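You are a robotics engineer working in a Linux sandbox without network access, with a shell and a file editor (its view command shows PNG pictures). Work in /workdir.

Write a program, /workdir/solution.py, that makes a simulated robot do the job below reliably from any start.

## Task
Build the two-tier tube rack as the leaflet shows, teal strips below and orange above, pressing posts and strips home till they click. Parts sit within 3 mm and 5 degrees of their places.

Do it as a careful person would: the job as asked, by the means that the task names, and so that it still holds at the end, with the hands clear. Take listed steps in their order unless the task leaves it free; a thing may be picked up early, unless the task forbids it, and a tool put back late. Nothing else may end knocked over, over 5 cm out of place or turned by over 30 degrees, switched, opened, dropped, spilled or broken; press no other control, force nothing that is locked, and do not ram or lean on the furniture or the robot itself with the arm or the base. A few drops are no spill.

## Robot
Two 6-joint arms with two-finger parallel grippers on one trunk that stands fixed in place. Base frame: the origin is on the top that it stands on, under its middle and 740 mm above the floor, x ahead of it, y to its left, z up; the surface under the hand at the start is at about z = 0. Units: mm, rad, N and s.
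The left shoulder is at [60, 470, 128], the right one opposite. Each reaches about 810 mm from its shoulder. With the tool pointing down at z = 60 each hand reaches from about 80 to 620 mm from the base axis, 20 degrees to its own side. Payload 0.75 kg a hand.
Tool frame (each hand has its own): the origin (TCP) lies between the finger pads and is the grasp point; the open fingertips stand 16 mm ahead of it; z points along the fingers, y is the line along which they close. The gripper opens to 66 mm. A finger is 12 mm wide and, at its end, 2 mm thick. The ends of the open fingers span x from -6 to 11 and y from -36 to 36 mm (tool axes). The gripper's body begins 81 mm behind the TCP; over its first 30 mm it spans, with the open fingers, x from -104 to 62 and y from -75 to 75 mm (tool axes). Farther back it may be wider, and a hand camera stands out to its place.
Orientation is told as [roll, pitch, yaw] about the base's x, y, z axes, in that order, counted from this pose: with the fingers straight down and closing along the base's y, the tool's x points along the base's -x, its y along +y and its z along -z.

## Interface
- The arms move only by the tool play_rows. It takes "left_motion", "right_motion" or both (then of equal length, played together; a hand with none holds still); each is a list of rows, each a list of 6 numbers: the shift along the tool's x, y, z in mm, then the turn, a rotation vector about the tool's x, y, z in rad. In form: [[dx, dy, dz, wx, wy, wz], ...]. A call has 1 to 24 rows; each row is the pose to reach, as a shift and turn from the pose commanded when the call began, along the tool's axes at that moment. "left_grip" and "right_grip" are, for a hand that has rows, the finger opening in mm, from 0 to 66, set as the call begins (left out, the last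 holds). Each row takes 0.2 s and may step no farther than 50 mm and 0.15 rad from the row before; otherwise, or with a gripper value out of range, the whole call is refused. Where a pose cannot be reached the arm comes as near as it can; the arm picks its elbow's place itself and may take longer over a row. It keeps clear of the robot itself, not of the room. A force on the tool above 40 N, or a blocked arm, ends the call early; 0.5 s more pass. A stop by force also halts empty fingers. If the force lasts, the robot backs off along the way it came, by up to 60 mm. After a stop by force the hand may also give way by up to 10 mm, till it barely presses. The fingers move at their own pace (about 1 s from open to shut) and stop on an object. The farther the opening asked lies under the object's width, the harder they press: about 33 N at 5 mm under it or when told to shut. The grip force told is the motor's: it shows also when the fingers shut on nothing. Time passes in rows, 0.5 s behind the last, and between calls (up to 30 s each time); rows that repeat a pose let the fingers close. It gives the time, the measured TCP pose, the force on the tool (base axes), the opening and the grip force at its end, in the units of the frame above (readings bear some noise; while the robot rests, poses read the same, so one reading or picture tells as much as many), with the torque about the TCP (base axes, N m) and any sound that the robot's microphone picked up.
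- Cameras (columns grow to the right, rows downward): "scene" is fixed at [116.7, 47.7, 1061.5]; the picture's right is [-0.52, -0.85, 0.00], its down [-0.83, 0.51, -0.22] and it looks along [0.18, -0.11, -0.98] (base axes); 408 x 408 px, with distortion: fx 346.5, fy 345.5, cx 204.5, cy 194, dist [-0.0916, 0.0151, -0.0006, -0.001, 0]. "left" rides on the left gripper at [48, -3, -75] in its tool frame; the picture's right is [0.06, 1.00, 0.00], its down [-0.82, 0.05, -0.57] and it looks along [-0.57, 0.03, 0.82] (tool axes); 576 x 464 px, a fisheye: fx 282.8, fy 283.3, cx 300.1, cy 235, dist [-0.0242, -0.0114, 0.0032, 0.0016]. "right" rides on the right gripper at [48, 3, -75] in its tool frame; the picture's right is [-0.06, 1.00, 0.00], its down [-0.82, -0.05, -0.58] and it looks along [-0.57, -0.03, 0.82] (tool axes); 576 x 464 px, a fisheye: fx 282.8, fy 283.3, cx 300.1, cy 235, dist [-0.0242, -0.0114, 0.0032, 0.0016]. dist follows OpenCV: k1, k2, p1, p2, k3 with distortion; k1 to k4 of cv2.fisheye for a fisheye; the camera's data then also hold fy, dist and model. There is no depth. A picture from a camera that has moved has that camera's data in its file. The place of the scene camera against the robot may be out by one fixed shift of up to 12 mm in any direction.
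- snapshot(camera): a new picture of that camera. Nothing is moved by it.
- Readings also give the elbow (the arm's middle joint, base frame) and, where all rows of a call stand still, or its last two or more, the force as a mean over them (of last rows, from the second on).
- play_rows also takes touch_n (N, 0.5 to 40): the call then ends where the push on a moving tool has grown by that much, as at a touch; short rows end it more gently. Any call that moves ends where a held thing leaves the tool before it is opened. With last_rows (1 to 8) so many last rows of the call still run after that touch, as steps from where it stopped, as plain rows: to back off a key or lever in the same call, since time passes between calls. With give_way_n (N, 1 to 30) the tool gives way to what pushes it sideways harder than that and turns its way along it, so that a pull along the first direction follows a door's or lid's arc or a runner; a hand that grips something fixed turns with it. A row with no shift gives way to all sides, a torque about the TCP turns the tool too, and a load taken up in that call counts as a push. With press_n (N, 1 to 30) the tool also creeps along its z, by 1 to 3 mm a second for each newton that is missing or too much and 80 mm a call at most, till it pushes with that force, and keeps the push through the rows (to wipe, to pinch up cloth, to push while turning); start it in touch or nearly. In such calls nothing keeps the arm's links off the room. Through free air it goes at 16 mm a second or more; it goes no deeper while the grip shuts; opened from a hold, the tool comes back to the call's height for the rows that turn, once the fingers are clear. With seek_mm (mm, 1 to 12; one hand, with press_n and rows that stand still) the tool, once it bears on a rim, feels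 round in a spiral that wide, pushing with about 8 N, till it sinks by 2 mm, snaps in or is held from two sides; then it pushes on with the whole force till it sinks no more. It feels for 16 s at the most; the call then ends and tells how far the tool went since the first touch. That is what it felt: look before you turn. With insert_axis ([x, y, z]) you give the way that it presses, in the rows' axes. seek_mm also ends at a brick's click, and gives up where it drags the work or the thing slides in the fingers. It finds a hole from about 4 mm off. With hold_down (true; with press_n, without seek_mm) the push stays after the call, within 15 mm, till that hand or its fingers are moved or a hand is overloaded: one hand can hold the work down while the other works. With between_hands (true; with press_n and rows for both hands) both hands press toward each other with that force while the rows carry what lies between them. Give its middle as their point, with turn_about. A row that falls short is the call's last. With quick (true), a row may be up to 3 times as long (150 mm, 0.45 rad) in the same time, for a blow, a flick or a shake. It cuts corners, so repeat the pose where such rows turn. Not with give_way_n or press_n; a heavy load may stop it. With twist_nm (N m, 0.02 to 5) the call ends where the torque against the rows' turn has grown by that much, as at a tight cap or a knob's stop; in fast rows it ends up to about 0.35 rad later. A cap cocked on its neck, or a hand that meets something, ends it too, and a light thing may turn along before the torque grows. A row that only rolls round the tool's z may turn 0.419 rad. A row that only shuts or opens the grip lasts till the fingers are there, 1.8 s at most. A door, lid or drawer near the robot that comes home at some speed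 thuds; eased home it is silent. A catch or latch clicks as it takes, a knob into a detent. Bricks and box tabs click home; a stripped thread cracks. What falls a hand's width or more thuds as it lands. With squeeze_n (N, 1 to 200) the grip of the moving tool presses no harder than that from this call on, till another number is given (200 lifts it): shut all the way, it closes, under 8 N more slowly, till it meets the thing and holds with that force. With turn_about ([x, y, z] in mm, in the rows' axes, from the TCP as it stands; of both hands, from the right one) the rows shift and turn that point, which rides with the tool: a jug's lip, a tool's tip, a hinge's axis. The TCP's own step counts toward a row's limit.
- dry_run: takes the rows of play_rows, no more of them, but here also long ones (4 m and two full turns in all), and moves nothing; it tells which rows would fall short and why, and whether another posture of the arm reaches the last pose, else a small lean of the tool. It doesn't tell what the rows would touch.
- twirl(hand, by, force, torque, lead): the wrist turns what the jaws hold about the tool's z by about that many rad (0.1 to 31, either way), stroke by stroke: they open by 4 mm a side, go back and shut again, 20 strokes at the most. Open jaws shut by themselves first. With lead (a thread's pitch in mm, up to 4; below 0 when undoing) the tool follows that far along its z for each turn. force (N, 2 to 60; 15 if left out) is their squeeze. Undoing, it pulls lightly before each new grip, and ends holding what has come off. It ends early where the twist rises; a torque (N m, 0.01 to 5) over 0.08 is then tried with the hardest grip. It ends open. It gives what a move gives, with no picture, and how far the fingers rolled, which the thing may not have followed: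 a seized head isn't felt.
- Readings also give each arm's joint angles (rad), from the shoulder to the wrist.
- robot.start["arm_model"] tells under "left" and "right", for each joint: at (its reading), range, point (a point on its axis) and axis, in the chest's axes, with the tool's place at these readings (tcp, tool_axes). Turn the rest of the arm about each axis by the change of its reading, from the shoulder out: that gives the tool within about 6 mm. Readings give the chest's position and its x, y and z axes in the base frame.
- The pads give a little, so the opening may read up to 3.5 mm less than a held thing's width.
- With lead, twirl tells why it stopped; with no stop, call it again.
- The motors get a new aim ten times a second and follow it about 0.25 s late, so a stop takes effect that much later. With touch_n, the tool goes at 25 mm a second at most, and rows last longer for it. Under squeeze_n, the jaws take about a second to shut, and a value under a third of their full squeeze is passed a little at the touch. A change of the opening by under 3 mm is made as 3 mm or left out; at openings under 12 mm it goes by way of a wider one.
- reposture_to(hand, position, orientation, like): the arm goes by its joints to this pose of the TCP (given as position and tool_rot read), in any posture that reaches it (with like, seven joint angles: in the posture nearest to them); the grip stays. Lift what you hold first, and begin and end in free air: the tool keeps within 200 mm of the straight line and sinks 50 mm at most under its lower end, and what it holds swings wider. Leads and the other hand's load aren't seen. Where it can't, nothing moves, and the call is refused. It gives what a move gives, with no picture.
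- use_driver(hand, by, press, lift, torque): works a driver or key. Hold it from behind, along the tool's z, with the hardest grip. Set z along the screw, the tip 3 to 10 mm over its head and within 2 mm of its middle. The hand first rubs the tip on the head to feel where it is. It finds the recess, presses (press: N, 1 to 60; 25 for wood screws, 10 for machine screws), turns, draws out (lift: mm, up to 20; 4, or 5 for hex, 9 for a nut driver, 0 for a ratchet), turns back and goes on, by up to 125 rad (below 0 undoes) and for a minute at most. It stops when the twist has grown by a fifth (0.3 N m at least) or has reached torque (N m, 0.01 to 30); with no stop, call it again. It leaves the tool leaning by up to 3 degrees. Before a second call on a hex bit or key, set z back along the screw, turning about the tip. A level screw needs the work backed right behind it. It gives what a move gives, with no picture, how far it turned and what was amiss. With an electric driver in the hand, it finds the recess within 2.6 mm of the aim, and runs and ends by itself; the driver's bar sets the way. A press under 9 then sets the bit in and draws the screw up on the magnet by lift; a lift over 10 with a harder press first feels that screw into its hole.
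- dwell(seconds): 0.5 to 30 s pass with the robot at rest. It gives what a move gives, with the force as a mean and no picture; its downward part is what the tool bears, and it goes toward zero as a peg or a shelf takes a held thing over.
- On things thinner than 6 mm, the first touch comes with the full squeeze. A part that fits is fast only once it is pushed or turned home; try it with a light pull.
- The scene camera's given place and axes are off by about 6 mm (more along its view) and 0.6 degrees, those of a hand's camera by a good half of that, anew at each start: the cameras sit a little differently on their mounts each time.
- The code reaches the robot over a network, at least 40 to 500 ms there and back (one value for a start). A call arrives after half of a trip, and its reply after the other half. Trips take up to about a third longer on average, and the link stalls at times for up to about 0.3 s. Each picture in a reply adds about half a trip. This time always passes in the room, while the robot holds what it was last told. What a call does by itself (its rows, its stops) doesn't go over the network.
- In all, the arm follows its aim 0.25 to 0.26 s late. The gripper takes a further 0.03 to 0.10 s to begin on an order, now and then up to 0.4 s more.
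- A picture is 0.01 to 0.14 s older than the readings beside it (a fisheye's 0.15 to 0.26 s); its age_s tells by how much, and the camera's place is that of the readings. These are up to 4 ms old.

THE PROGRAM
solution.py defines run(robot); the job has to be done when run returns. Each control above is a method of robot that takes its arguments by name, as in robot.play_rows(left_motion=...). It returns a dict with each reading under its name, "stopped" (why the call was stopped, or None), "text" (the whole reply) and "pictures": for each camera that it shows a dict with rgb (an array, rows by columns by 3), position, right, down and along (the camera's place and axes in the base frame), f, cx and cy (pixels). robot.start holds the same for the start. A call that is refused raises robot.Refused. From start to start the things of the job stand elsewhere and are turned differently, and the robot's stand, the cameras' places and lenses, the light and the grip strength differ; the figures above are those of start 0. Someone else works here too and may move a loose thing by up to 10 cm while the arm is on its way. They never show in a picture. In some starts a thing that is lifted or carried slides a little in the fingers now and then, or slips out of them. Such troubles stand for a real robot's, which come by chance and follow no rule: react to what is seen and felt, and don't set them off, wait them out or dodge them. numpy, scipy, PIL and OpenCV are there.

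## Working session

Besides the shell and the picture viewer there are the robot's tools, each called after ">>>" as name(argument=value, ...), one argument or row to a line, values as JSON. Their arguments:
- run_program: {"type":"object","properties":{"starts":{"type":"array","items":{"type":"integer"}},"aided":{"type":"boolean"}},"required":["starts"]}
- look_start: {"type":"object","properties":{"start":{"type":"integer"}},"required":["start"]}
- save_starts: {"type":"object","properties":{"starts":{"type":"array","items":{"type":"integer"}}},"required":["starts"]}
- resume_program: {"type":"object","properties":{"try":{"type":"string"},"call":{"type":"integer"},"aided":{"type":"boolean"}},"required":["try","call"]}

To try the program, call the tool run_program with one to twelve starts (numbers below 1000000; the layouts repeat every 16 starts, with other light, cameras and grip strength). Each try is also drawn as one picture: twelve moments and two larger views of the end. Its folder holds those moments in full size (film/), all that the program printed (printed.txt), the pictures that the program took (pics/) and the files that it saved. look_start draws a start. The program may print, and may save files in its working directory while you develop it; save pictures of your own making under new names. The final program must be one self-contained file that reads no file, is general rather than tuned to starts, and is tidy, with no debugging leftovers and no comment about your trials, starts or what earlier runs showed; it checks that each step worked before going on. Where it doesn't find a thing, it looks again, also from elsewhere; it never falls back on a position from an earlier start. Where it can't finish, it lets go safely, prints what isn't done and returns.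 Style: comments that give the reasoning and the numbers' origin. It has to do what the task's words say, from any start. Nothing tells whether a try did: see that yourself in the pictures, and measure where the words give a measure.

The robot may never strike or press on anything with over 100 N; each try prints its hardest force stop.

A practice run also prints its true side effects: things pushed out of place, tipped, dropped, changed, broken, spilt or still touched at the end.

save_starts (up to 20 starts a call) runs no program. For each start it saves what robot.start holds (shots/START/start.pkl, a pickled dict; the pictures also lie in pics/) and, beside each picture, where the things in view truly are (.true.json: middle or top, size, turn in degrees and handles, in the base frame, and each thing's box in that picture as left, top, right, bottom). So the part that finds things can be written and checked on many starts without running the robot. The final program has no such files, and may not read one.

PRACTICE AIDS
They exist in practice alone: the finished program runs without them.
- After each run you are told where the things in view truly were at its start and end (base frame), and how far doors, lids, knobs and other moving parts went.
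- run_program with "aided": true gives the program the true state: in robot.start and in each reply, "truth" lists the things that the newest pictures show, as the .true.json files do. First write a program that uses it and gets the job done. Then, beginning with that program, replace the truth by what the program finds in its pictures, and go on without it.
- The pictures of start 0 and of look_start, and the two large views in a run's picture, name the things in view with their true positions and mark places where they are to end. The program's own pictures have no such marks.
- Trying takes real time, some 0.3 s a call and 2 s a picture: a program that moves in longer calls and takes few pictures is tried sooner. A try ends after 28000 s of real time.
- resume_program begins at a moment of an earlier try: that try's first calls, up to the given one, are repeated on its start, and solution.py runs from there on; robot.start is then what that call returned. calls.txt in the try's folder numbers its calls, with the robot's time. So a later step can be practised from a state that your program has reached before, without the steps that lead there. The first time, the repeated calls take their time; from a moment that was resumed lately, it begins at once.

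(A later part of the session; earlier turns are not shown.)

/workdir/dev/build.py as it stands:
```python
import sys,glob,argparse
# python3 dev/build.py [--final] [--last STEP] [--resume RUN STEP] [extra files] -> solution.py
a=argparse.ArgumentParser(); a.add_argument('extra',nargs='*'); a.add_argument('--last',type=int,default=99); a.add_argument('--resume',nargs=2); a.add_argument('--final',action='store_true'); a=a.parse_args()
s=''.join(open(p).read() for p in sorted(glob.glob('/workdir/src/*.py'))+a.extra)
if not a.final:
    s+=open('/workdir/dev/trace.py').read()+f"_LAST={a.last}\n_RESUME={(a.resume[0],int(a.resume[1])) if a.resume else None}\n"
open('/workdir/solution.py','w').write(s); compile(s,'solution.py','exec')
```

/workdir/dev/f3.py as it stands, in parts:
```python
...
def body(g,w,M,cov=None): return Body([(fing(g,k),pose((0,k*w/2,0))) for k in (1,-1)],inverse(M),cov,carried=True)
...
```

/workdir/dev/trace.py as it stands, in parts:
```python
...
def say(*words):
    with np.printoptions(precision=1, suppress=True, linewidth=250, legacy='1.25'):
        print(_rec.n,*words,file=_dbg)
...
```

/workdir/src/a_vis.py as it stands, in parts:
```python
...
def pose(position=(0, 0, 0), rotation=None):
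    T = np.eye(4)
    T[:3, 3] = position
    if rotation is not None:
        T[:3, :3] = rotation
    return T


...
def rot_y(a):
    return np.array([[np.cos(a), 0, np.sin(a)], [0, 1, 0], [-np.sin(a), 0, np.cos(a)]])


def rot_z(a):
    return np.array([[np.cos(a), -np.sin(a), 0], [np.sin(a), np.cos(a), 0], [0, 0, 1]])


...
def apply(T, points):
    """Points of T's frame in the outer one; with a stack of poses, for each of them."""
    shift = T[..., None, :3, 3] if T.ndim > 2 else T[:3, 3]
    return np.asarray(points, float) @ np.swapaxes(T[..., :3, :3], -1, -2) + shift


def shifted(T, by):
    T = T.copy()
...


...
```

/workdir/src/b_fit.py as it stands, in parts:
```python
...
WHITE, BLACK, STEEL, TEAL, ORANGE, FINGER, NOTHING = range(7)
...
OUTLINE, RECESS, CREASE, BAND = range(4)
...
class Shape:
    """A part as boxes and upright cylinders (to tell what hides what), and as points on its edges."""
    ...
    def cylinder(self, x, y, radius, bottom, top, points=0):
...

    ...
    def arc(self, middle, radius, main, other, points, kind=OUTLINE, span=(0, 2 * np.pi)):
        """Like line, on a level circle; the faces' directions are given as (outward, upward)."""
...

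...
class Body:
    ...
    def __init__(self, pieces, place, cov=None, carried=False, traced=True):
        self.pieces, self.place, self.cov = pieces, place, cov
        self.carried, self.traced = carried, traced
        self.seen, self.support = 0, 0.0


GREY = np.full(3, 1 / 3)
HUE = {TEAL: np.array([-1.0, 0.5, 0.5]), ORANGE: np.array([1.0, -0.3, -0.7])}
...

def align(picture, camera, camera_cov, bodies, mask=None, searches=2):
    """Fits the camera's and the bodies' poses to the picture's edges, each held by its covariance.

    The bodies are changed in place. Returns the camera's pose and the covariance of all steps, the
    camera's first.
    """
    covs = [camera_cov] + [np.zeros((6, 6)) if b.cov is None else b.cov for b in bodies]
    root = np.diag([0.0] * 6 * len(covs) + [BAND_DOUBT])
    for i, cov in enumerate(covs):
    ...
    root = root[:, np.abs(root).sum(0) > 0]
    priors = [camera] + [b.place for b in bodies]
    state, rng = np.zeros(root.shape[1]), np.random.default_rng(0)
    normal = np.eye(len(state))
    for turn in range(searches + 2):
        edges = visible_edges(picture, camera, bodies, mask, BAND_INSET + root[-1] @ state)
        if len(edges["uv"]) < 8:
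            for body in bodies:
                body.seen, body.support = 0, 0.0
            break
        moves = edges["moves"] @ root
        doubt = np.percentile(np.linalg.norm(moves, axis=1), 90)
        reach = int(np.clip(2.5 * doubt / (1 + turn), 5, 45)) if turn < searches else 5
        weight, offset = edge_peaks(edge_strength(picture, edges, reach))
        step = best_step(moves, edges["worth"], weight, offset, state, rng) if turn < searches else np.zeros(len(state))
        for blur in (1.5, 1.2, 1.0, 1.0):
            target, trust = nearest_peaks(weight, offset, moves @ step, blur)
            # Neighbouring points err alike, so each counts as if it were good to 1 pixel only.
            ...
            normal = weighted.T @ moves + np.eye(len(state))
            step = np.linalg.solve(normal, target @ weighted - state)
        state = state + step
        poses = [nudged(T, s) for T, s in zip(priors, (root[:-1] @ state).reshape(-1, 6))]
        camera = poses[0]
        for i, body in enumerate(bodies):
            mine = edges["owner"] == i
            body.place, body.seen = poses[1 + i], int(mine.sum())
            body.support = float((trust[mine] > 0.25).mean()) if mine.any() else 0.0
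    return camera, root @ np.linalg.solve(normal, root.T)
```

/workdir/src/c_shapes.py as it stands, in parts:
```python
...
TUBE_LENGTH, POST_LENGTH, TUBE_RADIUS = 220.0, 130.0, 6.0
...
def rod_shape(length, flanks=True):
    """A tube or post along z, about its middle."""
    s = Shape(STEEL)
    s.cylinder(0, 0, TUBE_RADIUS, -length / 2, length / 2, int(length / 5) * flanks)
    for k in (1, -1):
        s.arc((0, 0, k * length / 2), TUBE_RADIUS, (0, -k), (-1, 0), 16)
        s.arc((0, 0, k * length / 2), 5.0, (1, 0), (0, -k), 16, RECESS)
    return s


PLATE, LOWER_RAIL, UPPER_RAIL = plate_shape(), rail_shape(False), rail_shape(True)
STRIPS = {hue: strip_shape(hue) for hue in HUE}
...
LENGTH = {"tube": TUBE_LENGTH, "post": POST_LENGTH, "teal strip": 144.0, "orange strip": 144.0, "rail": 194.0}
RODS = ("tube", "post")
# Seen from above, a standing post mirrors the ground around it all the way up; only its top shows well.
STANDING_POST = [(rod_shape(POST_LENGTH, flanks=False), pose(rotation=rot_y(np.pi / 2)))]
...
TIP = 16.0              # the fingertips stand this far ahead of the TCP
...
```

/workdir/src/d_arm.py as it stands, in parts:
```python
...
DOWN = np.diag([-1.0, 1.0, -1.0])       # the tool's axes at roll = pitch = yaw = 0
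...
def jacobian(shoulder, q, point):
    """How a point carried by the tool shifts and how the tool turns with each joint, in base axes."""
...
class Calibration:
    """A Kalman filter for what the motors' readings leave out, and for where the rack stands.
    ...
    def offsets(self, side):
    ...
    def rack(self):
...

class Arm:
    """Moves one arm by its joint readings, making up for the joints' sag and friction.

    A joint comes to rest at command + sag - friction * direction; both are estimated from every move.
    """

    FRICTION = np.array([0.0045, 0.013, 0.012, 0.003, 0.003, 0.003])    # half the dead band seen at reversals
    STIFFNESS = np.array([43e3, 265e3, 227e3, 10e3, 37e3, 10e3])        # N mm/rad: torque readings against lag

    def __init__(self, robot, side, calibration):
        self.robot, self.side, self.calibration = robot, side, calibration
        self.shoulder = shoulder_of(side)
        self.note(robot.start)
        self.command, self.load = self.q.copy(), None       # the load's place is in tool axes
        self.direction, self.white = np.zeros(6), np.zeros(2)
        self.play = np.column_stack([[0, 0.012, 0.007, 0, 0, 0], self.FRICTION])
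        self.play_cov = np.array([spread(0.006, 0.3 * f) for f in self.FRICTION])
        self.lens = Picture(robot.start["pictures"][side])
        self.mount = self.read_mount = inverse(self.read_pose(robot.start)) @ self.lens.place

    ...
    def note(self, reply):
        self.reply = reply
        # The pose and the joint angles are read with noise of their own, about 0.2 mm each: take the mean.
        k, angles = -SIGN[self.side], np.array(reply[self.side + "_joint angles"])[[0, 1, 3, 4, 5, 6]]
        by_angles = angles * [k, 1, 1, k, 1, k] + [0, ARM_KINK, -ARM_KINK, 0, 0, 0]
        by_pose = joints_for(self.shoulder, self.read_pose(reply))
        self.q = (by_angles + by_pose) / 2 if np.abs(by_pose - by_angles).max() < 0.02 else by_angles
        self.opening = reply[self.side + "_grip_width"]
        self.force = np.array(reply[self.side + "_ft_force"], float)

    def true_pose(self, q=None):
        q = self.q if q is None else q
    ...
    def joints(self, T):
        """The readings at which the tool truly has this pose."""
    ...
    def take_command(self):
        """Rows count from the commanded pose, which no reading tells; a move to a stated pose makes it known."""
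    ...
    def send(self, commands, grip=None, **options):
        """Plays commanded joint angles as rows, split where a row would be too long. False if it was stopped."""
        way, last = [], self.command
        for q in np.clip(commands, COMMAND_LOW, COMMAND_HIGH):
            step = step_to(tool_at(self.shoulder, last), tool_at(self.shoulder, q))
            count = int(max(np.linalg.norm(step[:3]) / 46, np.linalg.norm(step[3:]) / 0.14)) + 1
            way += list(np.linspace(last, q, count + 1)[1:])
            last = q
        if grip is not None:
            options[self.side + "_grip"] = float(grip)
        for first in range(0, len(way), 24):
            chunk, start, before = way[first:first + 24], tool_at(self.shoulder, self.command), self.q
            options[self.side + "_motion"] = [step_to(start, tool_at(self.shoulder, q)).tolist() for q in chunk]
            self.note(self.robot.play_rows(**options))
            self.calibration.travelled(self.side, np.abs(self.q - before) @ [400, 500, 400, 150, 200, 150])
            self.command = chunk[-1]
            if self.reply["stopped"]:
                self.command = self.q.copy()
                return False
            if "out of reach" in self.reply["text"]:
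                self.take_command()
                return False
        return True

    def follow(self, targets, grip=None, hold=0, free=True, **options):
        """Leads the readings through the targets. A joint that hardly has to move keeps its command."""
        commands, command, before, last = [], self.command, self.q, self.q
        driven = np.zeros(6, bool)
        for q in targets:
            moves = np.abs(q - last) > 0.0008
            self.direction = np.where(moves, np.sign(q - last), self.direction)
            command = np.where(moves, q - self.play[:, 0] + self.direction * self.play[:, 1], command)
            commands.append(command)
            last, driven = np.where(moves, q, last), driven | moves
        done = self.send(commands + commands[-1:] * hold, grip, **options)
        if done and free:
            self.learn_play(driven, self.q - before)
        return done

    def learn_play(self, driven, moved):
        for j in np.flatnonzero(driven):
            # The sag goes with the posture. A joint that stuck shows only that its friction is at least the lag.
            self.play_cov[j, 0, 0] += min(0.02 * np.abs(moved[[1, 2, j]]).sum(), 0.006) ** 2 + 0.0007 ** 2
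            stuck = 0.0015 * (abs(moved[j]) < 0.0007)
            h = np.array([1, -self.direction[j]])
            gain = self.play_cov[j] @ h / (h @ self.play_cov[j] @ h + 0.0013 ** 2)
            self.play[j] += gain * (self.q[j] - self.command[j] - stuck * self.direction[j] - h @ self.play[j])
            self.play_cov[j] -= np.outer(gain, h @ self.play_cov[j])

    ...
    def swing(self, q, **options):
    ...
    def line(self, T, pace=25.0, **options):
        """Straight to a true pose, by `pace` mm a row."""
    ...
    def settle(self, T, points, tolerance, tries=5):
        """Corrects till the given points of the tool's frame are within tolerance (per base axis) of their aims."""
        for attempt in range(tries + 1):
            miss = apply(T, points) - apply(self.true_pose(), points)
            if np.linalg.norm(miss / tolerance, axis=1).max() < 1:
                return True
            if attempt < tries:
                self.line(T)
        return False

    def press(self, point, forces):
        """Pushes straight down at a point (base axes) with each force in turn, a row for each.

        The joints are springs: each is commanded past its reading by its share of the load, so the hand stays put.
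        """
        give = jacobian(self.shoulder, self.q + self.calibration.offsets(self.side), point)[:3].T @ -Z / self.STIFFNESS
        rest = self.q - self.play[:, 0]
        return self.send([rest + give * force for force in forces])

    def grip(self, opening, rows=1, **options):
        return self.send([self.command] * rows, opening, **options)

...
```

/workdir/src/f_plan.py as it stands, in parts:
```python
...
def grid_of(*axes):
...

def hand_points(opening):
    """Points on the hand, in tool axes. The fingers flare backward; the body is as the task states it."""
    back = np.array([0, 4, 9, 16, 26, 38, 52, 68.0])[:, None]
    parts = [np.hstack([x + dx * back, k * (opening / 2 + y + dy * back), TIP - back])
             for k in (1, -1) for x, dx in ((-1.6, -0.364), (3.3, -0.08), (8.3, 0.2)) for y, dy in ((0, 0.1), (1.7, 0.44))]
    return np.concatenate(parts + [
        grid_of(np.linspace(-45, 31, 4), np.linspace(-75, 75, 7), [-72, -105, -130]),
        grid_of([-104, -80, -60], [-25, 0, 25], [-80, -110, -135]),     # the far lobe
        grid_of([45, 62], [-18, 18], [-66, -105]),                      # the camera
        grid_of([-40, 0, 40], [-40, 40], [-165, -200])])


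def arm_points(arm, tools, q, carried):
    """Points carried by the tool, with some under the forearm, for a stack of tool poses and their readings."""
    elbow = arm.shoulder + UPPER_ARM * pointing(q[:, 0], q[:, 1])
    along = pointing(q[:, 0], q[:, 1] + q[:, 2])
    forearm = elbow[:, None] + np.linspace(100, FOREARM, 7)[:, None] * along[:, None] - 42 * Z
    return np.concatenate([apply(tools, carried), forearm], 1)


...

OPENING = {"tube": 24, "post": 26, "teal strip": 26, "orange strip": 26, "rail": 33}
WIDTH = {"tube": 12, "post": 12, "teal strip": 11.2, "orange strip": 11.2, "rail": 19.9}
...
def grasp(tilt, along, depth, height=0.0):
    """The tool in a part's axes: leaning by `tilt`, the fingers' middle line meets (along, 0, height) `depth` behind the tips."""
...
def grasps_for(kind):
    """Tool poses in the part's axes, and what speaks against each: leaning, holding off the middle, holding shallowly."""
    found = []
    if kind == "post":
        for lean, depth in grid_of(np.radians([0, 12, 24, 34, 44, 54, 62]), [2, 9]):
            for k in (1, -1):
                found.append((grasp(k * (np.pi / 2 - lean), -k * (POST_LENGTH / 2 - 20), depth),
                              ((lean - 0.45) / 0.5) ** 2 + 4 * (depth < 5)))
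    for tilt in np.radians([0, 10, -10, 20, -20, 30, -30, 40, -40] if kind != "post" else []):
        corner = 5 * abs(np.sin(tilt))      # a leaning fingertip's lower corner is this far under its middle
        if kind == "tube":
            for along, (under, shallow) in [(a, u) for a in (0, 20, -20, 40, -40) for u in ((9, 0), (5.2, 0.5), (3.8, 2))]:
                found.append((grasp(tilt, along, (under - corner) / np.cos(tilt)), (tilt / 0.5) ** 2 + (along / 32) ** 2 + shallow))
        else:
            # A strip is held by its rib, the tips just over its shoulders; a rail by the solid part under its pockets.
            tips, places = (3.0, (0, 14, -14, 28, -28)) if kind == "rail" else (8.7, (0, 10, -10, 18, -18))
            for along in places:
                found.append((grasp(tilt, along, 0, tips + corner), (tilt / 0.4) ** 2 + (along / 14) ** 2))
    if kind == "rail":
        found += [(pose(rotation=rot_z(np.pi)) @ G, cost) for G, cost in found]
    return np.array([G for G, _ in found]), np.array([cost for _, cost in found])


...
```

View /workdir/pics/m.png

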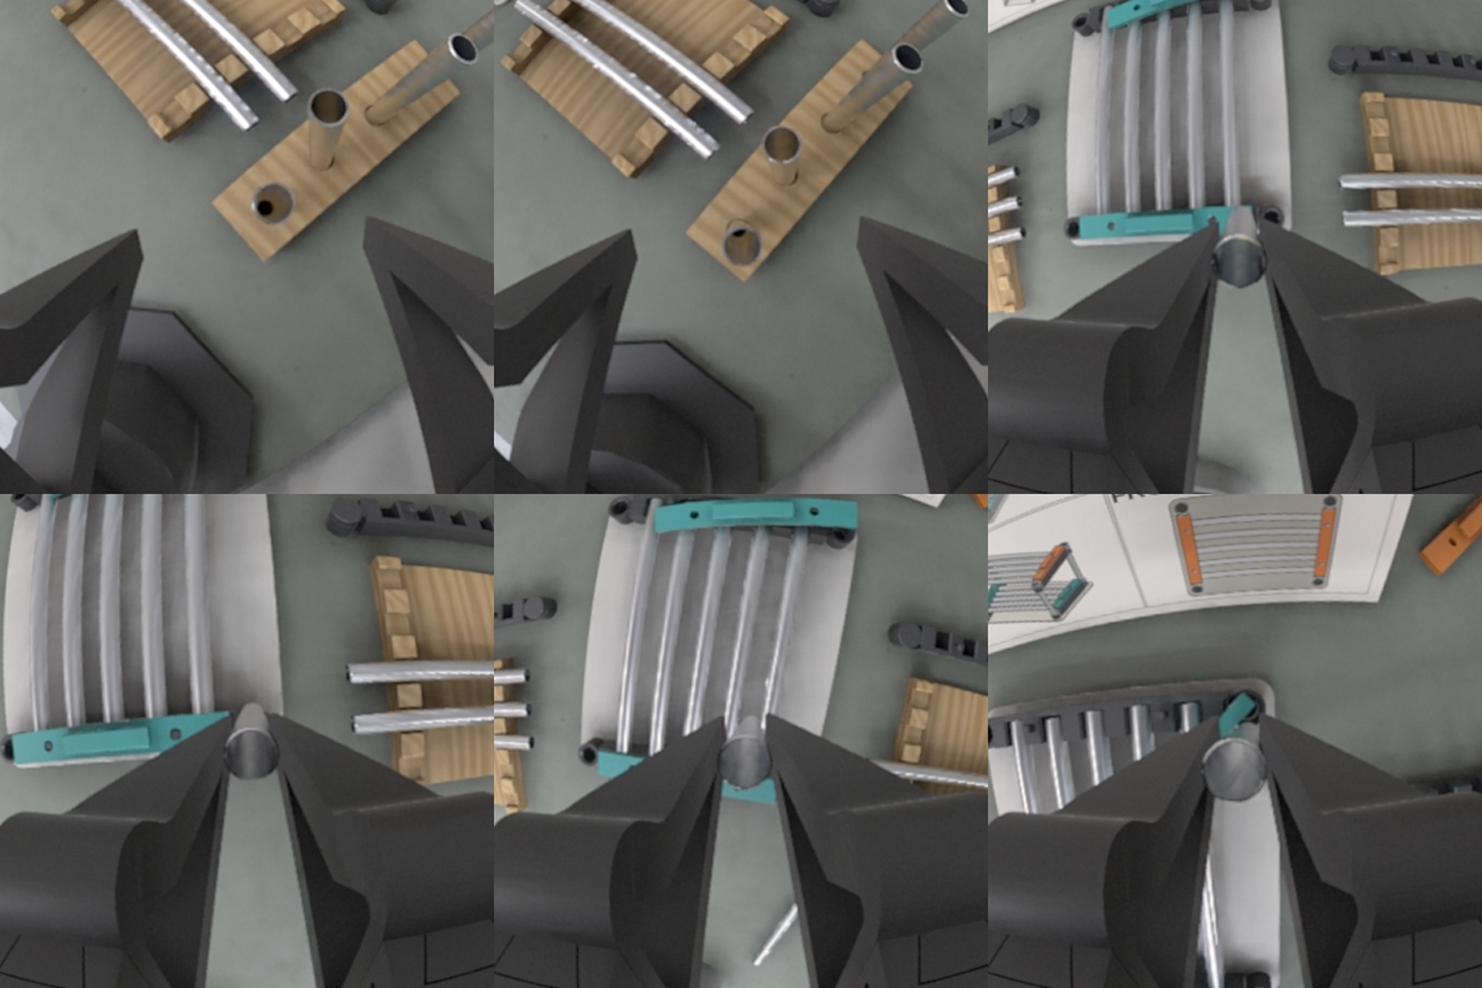

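```bash
cd /workdir; python3 - <<'E'
import pickle
s=pickle.load(open('shots/0/start.pkl','rb'))
for j in s['arm_model']['right']['joints'] if isinstance(s['arm_model']['right'],dict) and 'joints' in s['arm_model']['right'] else s['arm_model']['right']: print(j if not isinstance(j,dict) else j['range'])
E
python3 - <<'E'
import re
p='/workdir/src/d_arm.py'; s=open(p).read()
s=s.replace("np.array([43e3, 265e3, 227e3, 10e3, 37e3, 10e3])","np.array([43e3, 265e3, 227e3, 100e3, 80e3, 10e3])")
old=s[s.index("    def follow("):s.index("    def learn_play(")]
new='''    def follow(self, targets, grip=None, hold=0, free=True, **options):
        """Leads the readings through the targets. A joint that hardly has to move is left to its friction."""
        commands, before, last = [], self.q, self.q
        for q in targets:
            self.direction = np.sign(q - last) * (np.abs(q - last) > 0.0008)
            last = np.where(self.direction != 0, q, last)
            commands.append(last - self.play[:, 0] + self.direction * self.play[:, 1])
        done = self.send(commands + commands[-1:] * hold, grip, **options)
        if done and free:
            self.learn_play(self.direction != 0, self.q - before)
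        return done

'''
s=s.replace(old,new); open(p,'w').write(s)
E
cat > dev/x4.py <<'E'

def run(robot):
    cal=Calibration(); a=Arm(robot,'right',cal); l=Arm(robot,'left',cal); a.take_command(); l.take_command()
    l.swing(l.joints(pose((215,430,330),rot_z(-0.25)@DOWN)))
    rng=np.random.default_rng(0); keys=np.array([(45,0,16),(-39,0,16)])
    R={k:[] for k in ('first','direct','again','frozen','on')}
    for T0 in (pose((380,-40,110),rot_z(0.3)@rot_y(-0.35)@DOWN),pose((300,-100,90),rot_z(1.6)@DOWN),pose((430,20,170),rot_z(1.3)@rot_y(-0.55)@DOWN)):
      a.swing(a.joints(shifted(T0,80*Z)),grip=0)
      for rep in range(4):
        T=shifted(T0,rng.normal(size=3)*5)
        def miss(T=T):
            m=apply(a.true_pose(),keys)-apply(T,keys); return np.r_[m.mean(0),(m[0]-m[1])[:2]@(T[:2,1])/2]
        a.line(shifted(T,rng.normal(size=3)*10+30*Z)); a.line(T,pace=10); R['first'].append(miss())
        for i in range(4): a.line(T); R['direct'].append(miss())
        for i in range(4):
            q=a.joints(T); d=q-a.joints(shifted(T,8*Z)); d=np.where(np.abs(d)<0.007,0.007*np.where(d<0,-1,1),d)
            a.follow([q-d,q-d*0.66,q-d*0.33,q]); R['again'].append(miss())
        q0=a.q; P=a.true_pose()
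        if rep%2:
            a.line(shifted(P,-5*Z),pace=3); R['on'].append(miss(shifted(P,-5*Z)))
        else:
            q=a.q+[0,0.009,0,0,0,0]; a.follow([q],free=False); R['frozen'].append(miss(a.true_pose(q)))
    for k,v in R.items():
        v=np.array(v); say(k,len(v),'rms*10',10*np.sqrt((v**2).mean(0)),'P<0.8',(np.hypot(v[:,0],v[:,1])<0.8).mean().round(2).item().__str__(),'Pz<0.8',str((abs(v[:,2])<0.8).mean().round(2)))
    say(np.array(R['direct']).reshape(-1,4,4).__pow__(2).mean(0)**.5*10)
    say(a.play.T*1e3)
E
python3 dev/build.py dev/x4.py
```

```text
at
range
point
axis
slides
tcp
tool_axes
```

>>> run_program(
  starts=[0],
  aided=true,
)

```text
start 0: the program ran to its end; ended at 157 s after 138 calls; force stops 0; side effects: none; picture: runs/014_start0/film.png
truly, at the start (base frame, mm): white rack base middle [405.0, -16.0, 20.0], turned 175.0 degrees; long bright tube middle [161.0, 139.0, 6.0], turned -90.0 degrees; long bright tube middle [580.0, 317.0, 20.0], turned 147.0 degrees; long bright tube middle [313.0, 252.0, 22.0], turned -89.0 degrees; long bright tube middle [344.0, 252.0, 22.0], turned -89.0 degrees; long bright tube middle [375.0, 253.0, 22.0], turned -89.0 degrees; long bright tube middle [254.0, -261.0, 22.0], turned -92.0 degrees; long bright tube middle [285.0, -262.0, 22.0], turned -92.0 degrees; long bright tube middle [316.0, -263.0, 22.0], turned -92.0 degrees; long bright tube middle [585.0, -353.0, 6.0], turned -84.0 degrees; long bright tube middle [151.0, -215.0, 6.0], turned -97.0 degrees; black side rail middle [431.0, 222.0, 17.0], turned 3.0 degrees; black side rail middle [430.0, -260.0, 17.0], turned 0.0 degrees; short bright post middle [256.0, -415.0, 71.0], turned 91.0 degrees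; short bright post middle [302.0, -415.0, 71.0], turned 91.0 degrees; short bright post middle [347.0, -414.0, 71.0], turned 91.0 degrees
truly, at the end (base frame, mm): white rack base middle [405.0, -16.0, 20.0], turned 175.0 degrees; long bright tube middle [161.0, 139.0, 6.0], turned -90.0 degrees; long bright tube middle [580.0, 317.0, 20.0], turned 147.0 degrees; long bright tube middle [313.0, 252.0, 22.0], turned -89.0 degrees; long bright tube middle [344.0, 252.0, 22.0], turned -89.0 degrees; long bright tube middle [375.0, 253.0, 22.0], turned -89.0 degrees; long bright tube middle [254.0, -261.0, 22.0], turned -92.0 degrees; long bright tube middle [285.0, -262.0, 22.0], turned -92.0 degrees; long bright tube middle [316.0, -263.0, 22.0], turned -92.0 degrees; long bright tube middle [585.0, -353.0, 6.0], turned -84.0 degrees; long bright tube middle [151.0, -215.0, 6.0], turned -97.0 degrees; black side rail middle [431.0, 222.0, 17.0], turned 3.0 degrees; black side rail middle [430.0, -260.0, 17.0], turned 0.0 degrees; short bright post middle [302.0, -415.0, 71.0], turned 91.0 degrees; short bright post middle [347.0, -414.0, 71.0], turned 91.0 degrees; short bright post middle [393.0, -414.0, 71.0], turned 91.0 degrees
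```

```bash
cd /workdir; cat runs/014_start0/debug.txt
```

```text
138 first 12 rms*10 [17.8 16.  15.6  1.4] P<0.8 0.17 Pz<0.8 0.5
138 direct 48 rms*10 [ 9.1  8.9 16.2  1.5] P<0.8 0.48 Pz<0.8 0.54
138 again 48 rms*10 [ 8.9  9.3 17.4  1.2] P<0.8 0.38 Pz<0.8 0.35
138 frozen 6 rms*10 [ 4.8 10.5 21.7  0.8] P<0.8 0.67 Pz<0.8 0.33
138 on 6 rms*10 [ 3.4  7.1 14.   0.9] P<0.8 0.67 Pz<0.8 0.5
138 [[11.6  9.9 17.9  1.5]
 [ 6.   9.2 17.9  1.2]
 [ 6.1  6.6 16.7  1.7]
 [11.2  9.7 11.2  1.4]]
138 [[ 1.5 21.2 14.2 -5.6  1.6  0.4]
 [ 6.7 13.3  8.2  1.8  2.   5.1]]
138 end cpu 1
```

```bash
cd /workdir
python3 - <<'E'
import pickle
s=pickle.load(open('/workdir/shots/0/start.pkl','rb')); print(s['arm_model']['right']['range'])
p='/workdir/src/d_arm.py'; s=open(p).read()
s=s.replace('''class Arm:
''','''class Setback(Exception):
    """Something went wrong that another attempt may put right."""


class Arm:
''')
s=s.replace('''        self.note(robot.start)
        self.command, self.load''','''        self.clicked = False
        self.note(robot.start)
        self.command, self.load''')
s=s.replace('''        self.force = np.array(reply[self.side + "_ft_force"], float)
''','''        self.force = np.array(reply[self.side + "_ft_force"], float)
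        self.clicked |= "heard: snap" in reply.get("text", "")
''')
s=s.replace('''split where a row would be too long. False if it was stopped."""''','''split where a row would be too long. False if they fell short."""''')
s=s.replace('''                self.command = self.q.copy()
                return False
            if "out of reach"''','''                self.command = self.q.copy()
                raise Setback(self.reply["stopped"])
            if self.load and self.opening < 5:
                raise Setback("the part has slipped out of the fingers")
            if "out of reach"''')
s=s.replace('''                self.line(T)
        return False
''','''                self.line(T, hold=1)
        return False
''')
old=s[s.index("    def press("):s.index("    def grip(")]
new='''    def press(self, rest, point, forces):
        """From the readings `rest`, pushes straight down at a point (base axes) with each force in turn, a row for each.

        The joints are springs: each is commanded past its reading by its share of the load, so the hand stays put.
        The shoulder alone has to overcome its friction, as it follows what little the part gives.
        """
        give = jacobian(self.shoulder, rest + self.calibration.offsets(self.side), point)[:3].T @ -Z / self.STIFFNESS
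        loaded = rest - self.play[:, 0] + np.eye(6)[1] * self.play[1, 1]
        self.send([loaded + give * force for force in forces])

'''
s=s.replace(old,new); open(p,'w').write(s)

p='/workdir/src/c_shapes.py'; s=open(p).read()
s=s.replace("s.arc((0, 0, k * length / 2), 5.0, (1, 0), (0, -k), 16, RECESS)","s.arc((0, 0, k * length / 2), 5.2, (1, 0), (0, -k), 16, RECESS)")
s=s.replace('''PLATE, LOWER_RAIL''','''def sleeve_shape(length):
    """A rod in the rack, a little too thick: it also blots out the rack's edges right beside it."""
    s = Shape(STEEL)
    s.cylinder(0, 0, TUBE_RADIUS + 1.5, -length / 2 - 1.5, length / 2 + 1.5)
    return s


PLATE, LOWER_RAIL''',1)
s=s.replace('''# Seen from above, a standing post''','''SLEEVES = {kind: [(sleeve_shape(LENGTH[kind]), pose(rotation=rot_y(np.pi / 2)))] for kind in RODS}
# Seen from above, a standing post''')
open(p,'w').write(s)

p='/workdir/src/b_fit.py'; s=open(p).read()
s=s.replace('''        self.seen, self.support = 0, 0.0


GREY''','''        self.seen, self.support, self.firmness = 0, 0.0, 0.0


GREY''')
s=s.replace('''                body.seen, body.support = 0, 0.0
            break''','''                body.seen, body.support, body.firmness = 0, 0.0, 0.0
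            break''')
s=s.replace('''            body.support = float((trust[mine] > 0.25).mean()) if mine.any() else 0.0
''','''            body.support, body.firmness = shares_found(edges["across"][mine], trust[mine] > 0.25)
''')
s=s.replace('''def align(''','''def shares_found(across, found):
    """The share of the edge points that were found: of all, and of those that run in the worst direction."""
    angles = np.arange(0, np.pi, np.pi / 12)
    weights = (across @ np.array([np.cos(angles), np.sin(angles)])) ** 4
    return found.sum() / max(len(found), 1), ((found @ weights + 1) / (weights.sum(0) + 2)).min() * found.any()


def align(''')
open(p,'w').write(s)

p='/workdir/src/f_plan.py'; s=open(p).read()
old=s[s.index("def hand_points("):s.index("def arm_points(")]
new='''def hand_points(opening):
    """Points on the hand, in tool axes, as one hand's camera shows the other. The fingers flare backward."""
    back = np.array([0, 4, 9, 16, 26, 38, 52, 66.0])[:, None]
    parts = [np.hstack([x + dx * back, k * (opening / 2 + y + dy * back), TIP - back])
             for k in (1, -1) for x, dx in ((-1.6, -0.41), (3.3, -0.05), (8.3, 0.31)) for y, dy in ((0, 0.1), (1.7, 0.42))]
    return np.concatenate(parts + [
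        grid_of([-19, -6, 8, 21], np.linspace(-75, 75, 12), [-81]),     # the crossbar that the fingers slide on
        grid_of([-19, 21], np.linspace(-75, 75, 7), [-103]),
        grid_of([-36, 38], [-20, 0, 20], [-85, -135]),
        grid_of([-104, -90, -76, -62], [-25, -8, 8, 25], [-107]),       # the housing opposite the camera
        grid_of([-110], [-25, 0, 25], [-130]),
        grid_of([48, 66], [-12, 0, 12], [-66, -88]),                    # the camera
        grid_of([-32, 0, 32], [-34, 34], [-160, -200])])


'''
s=s.replace(old,new)
s=s.replace('''OPENING = {"tube": 24, "post": 26, "teal strip": 26, "orange strip": 26, "rail": 33}''','''# A strip's opening is less than its width, so the fingertips come to rest on its shoulders beside the rib.
OPENING = {"tube": 24, "post": 26, "teal strip": 16.5, "orange strip": 16.5, "rail": 33}''')
old=s[s.index('        for lean, depth in grid_of(np.radians([0, 12'):s.index('    for tilt in np.radians([0, 10, -10')]
new='''        # Held near its top, leaning to the side on which the camera still looks down at the rack.
        for lean, depth in grid_of(np.radians([-12, 0, 12, 24, 34, 44, 54, 62]), [2, 9]):
            found.append((grasp(np.pi / 2 - lean, 20 - POST_LENGTH / 2, depth), ((lean - 0.15) / 0.5) ** 2 + 4 * (depth < 5)))
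'''
s=s.replace(old,new)
open(p,'w').write(s)
E
```

```text
[[-3.05433, 3.05433], [-1.81514, 1.22173], [0.0, 0.0], [0.03491, 3.10669], [-3.05433, 3.05433], [-1.8326, 2.19911], [-3.05433, 3.05433]]
```

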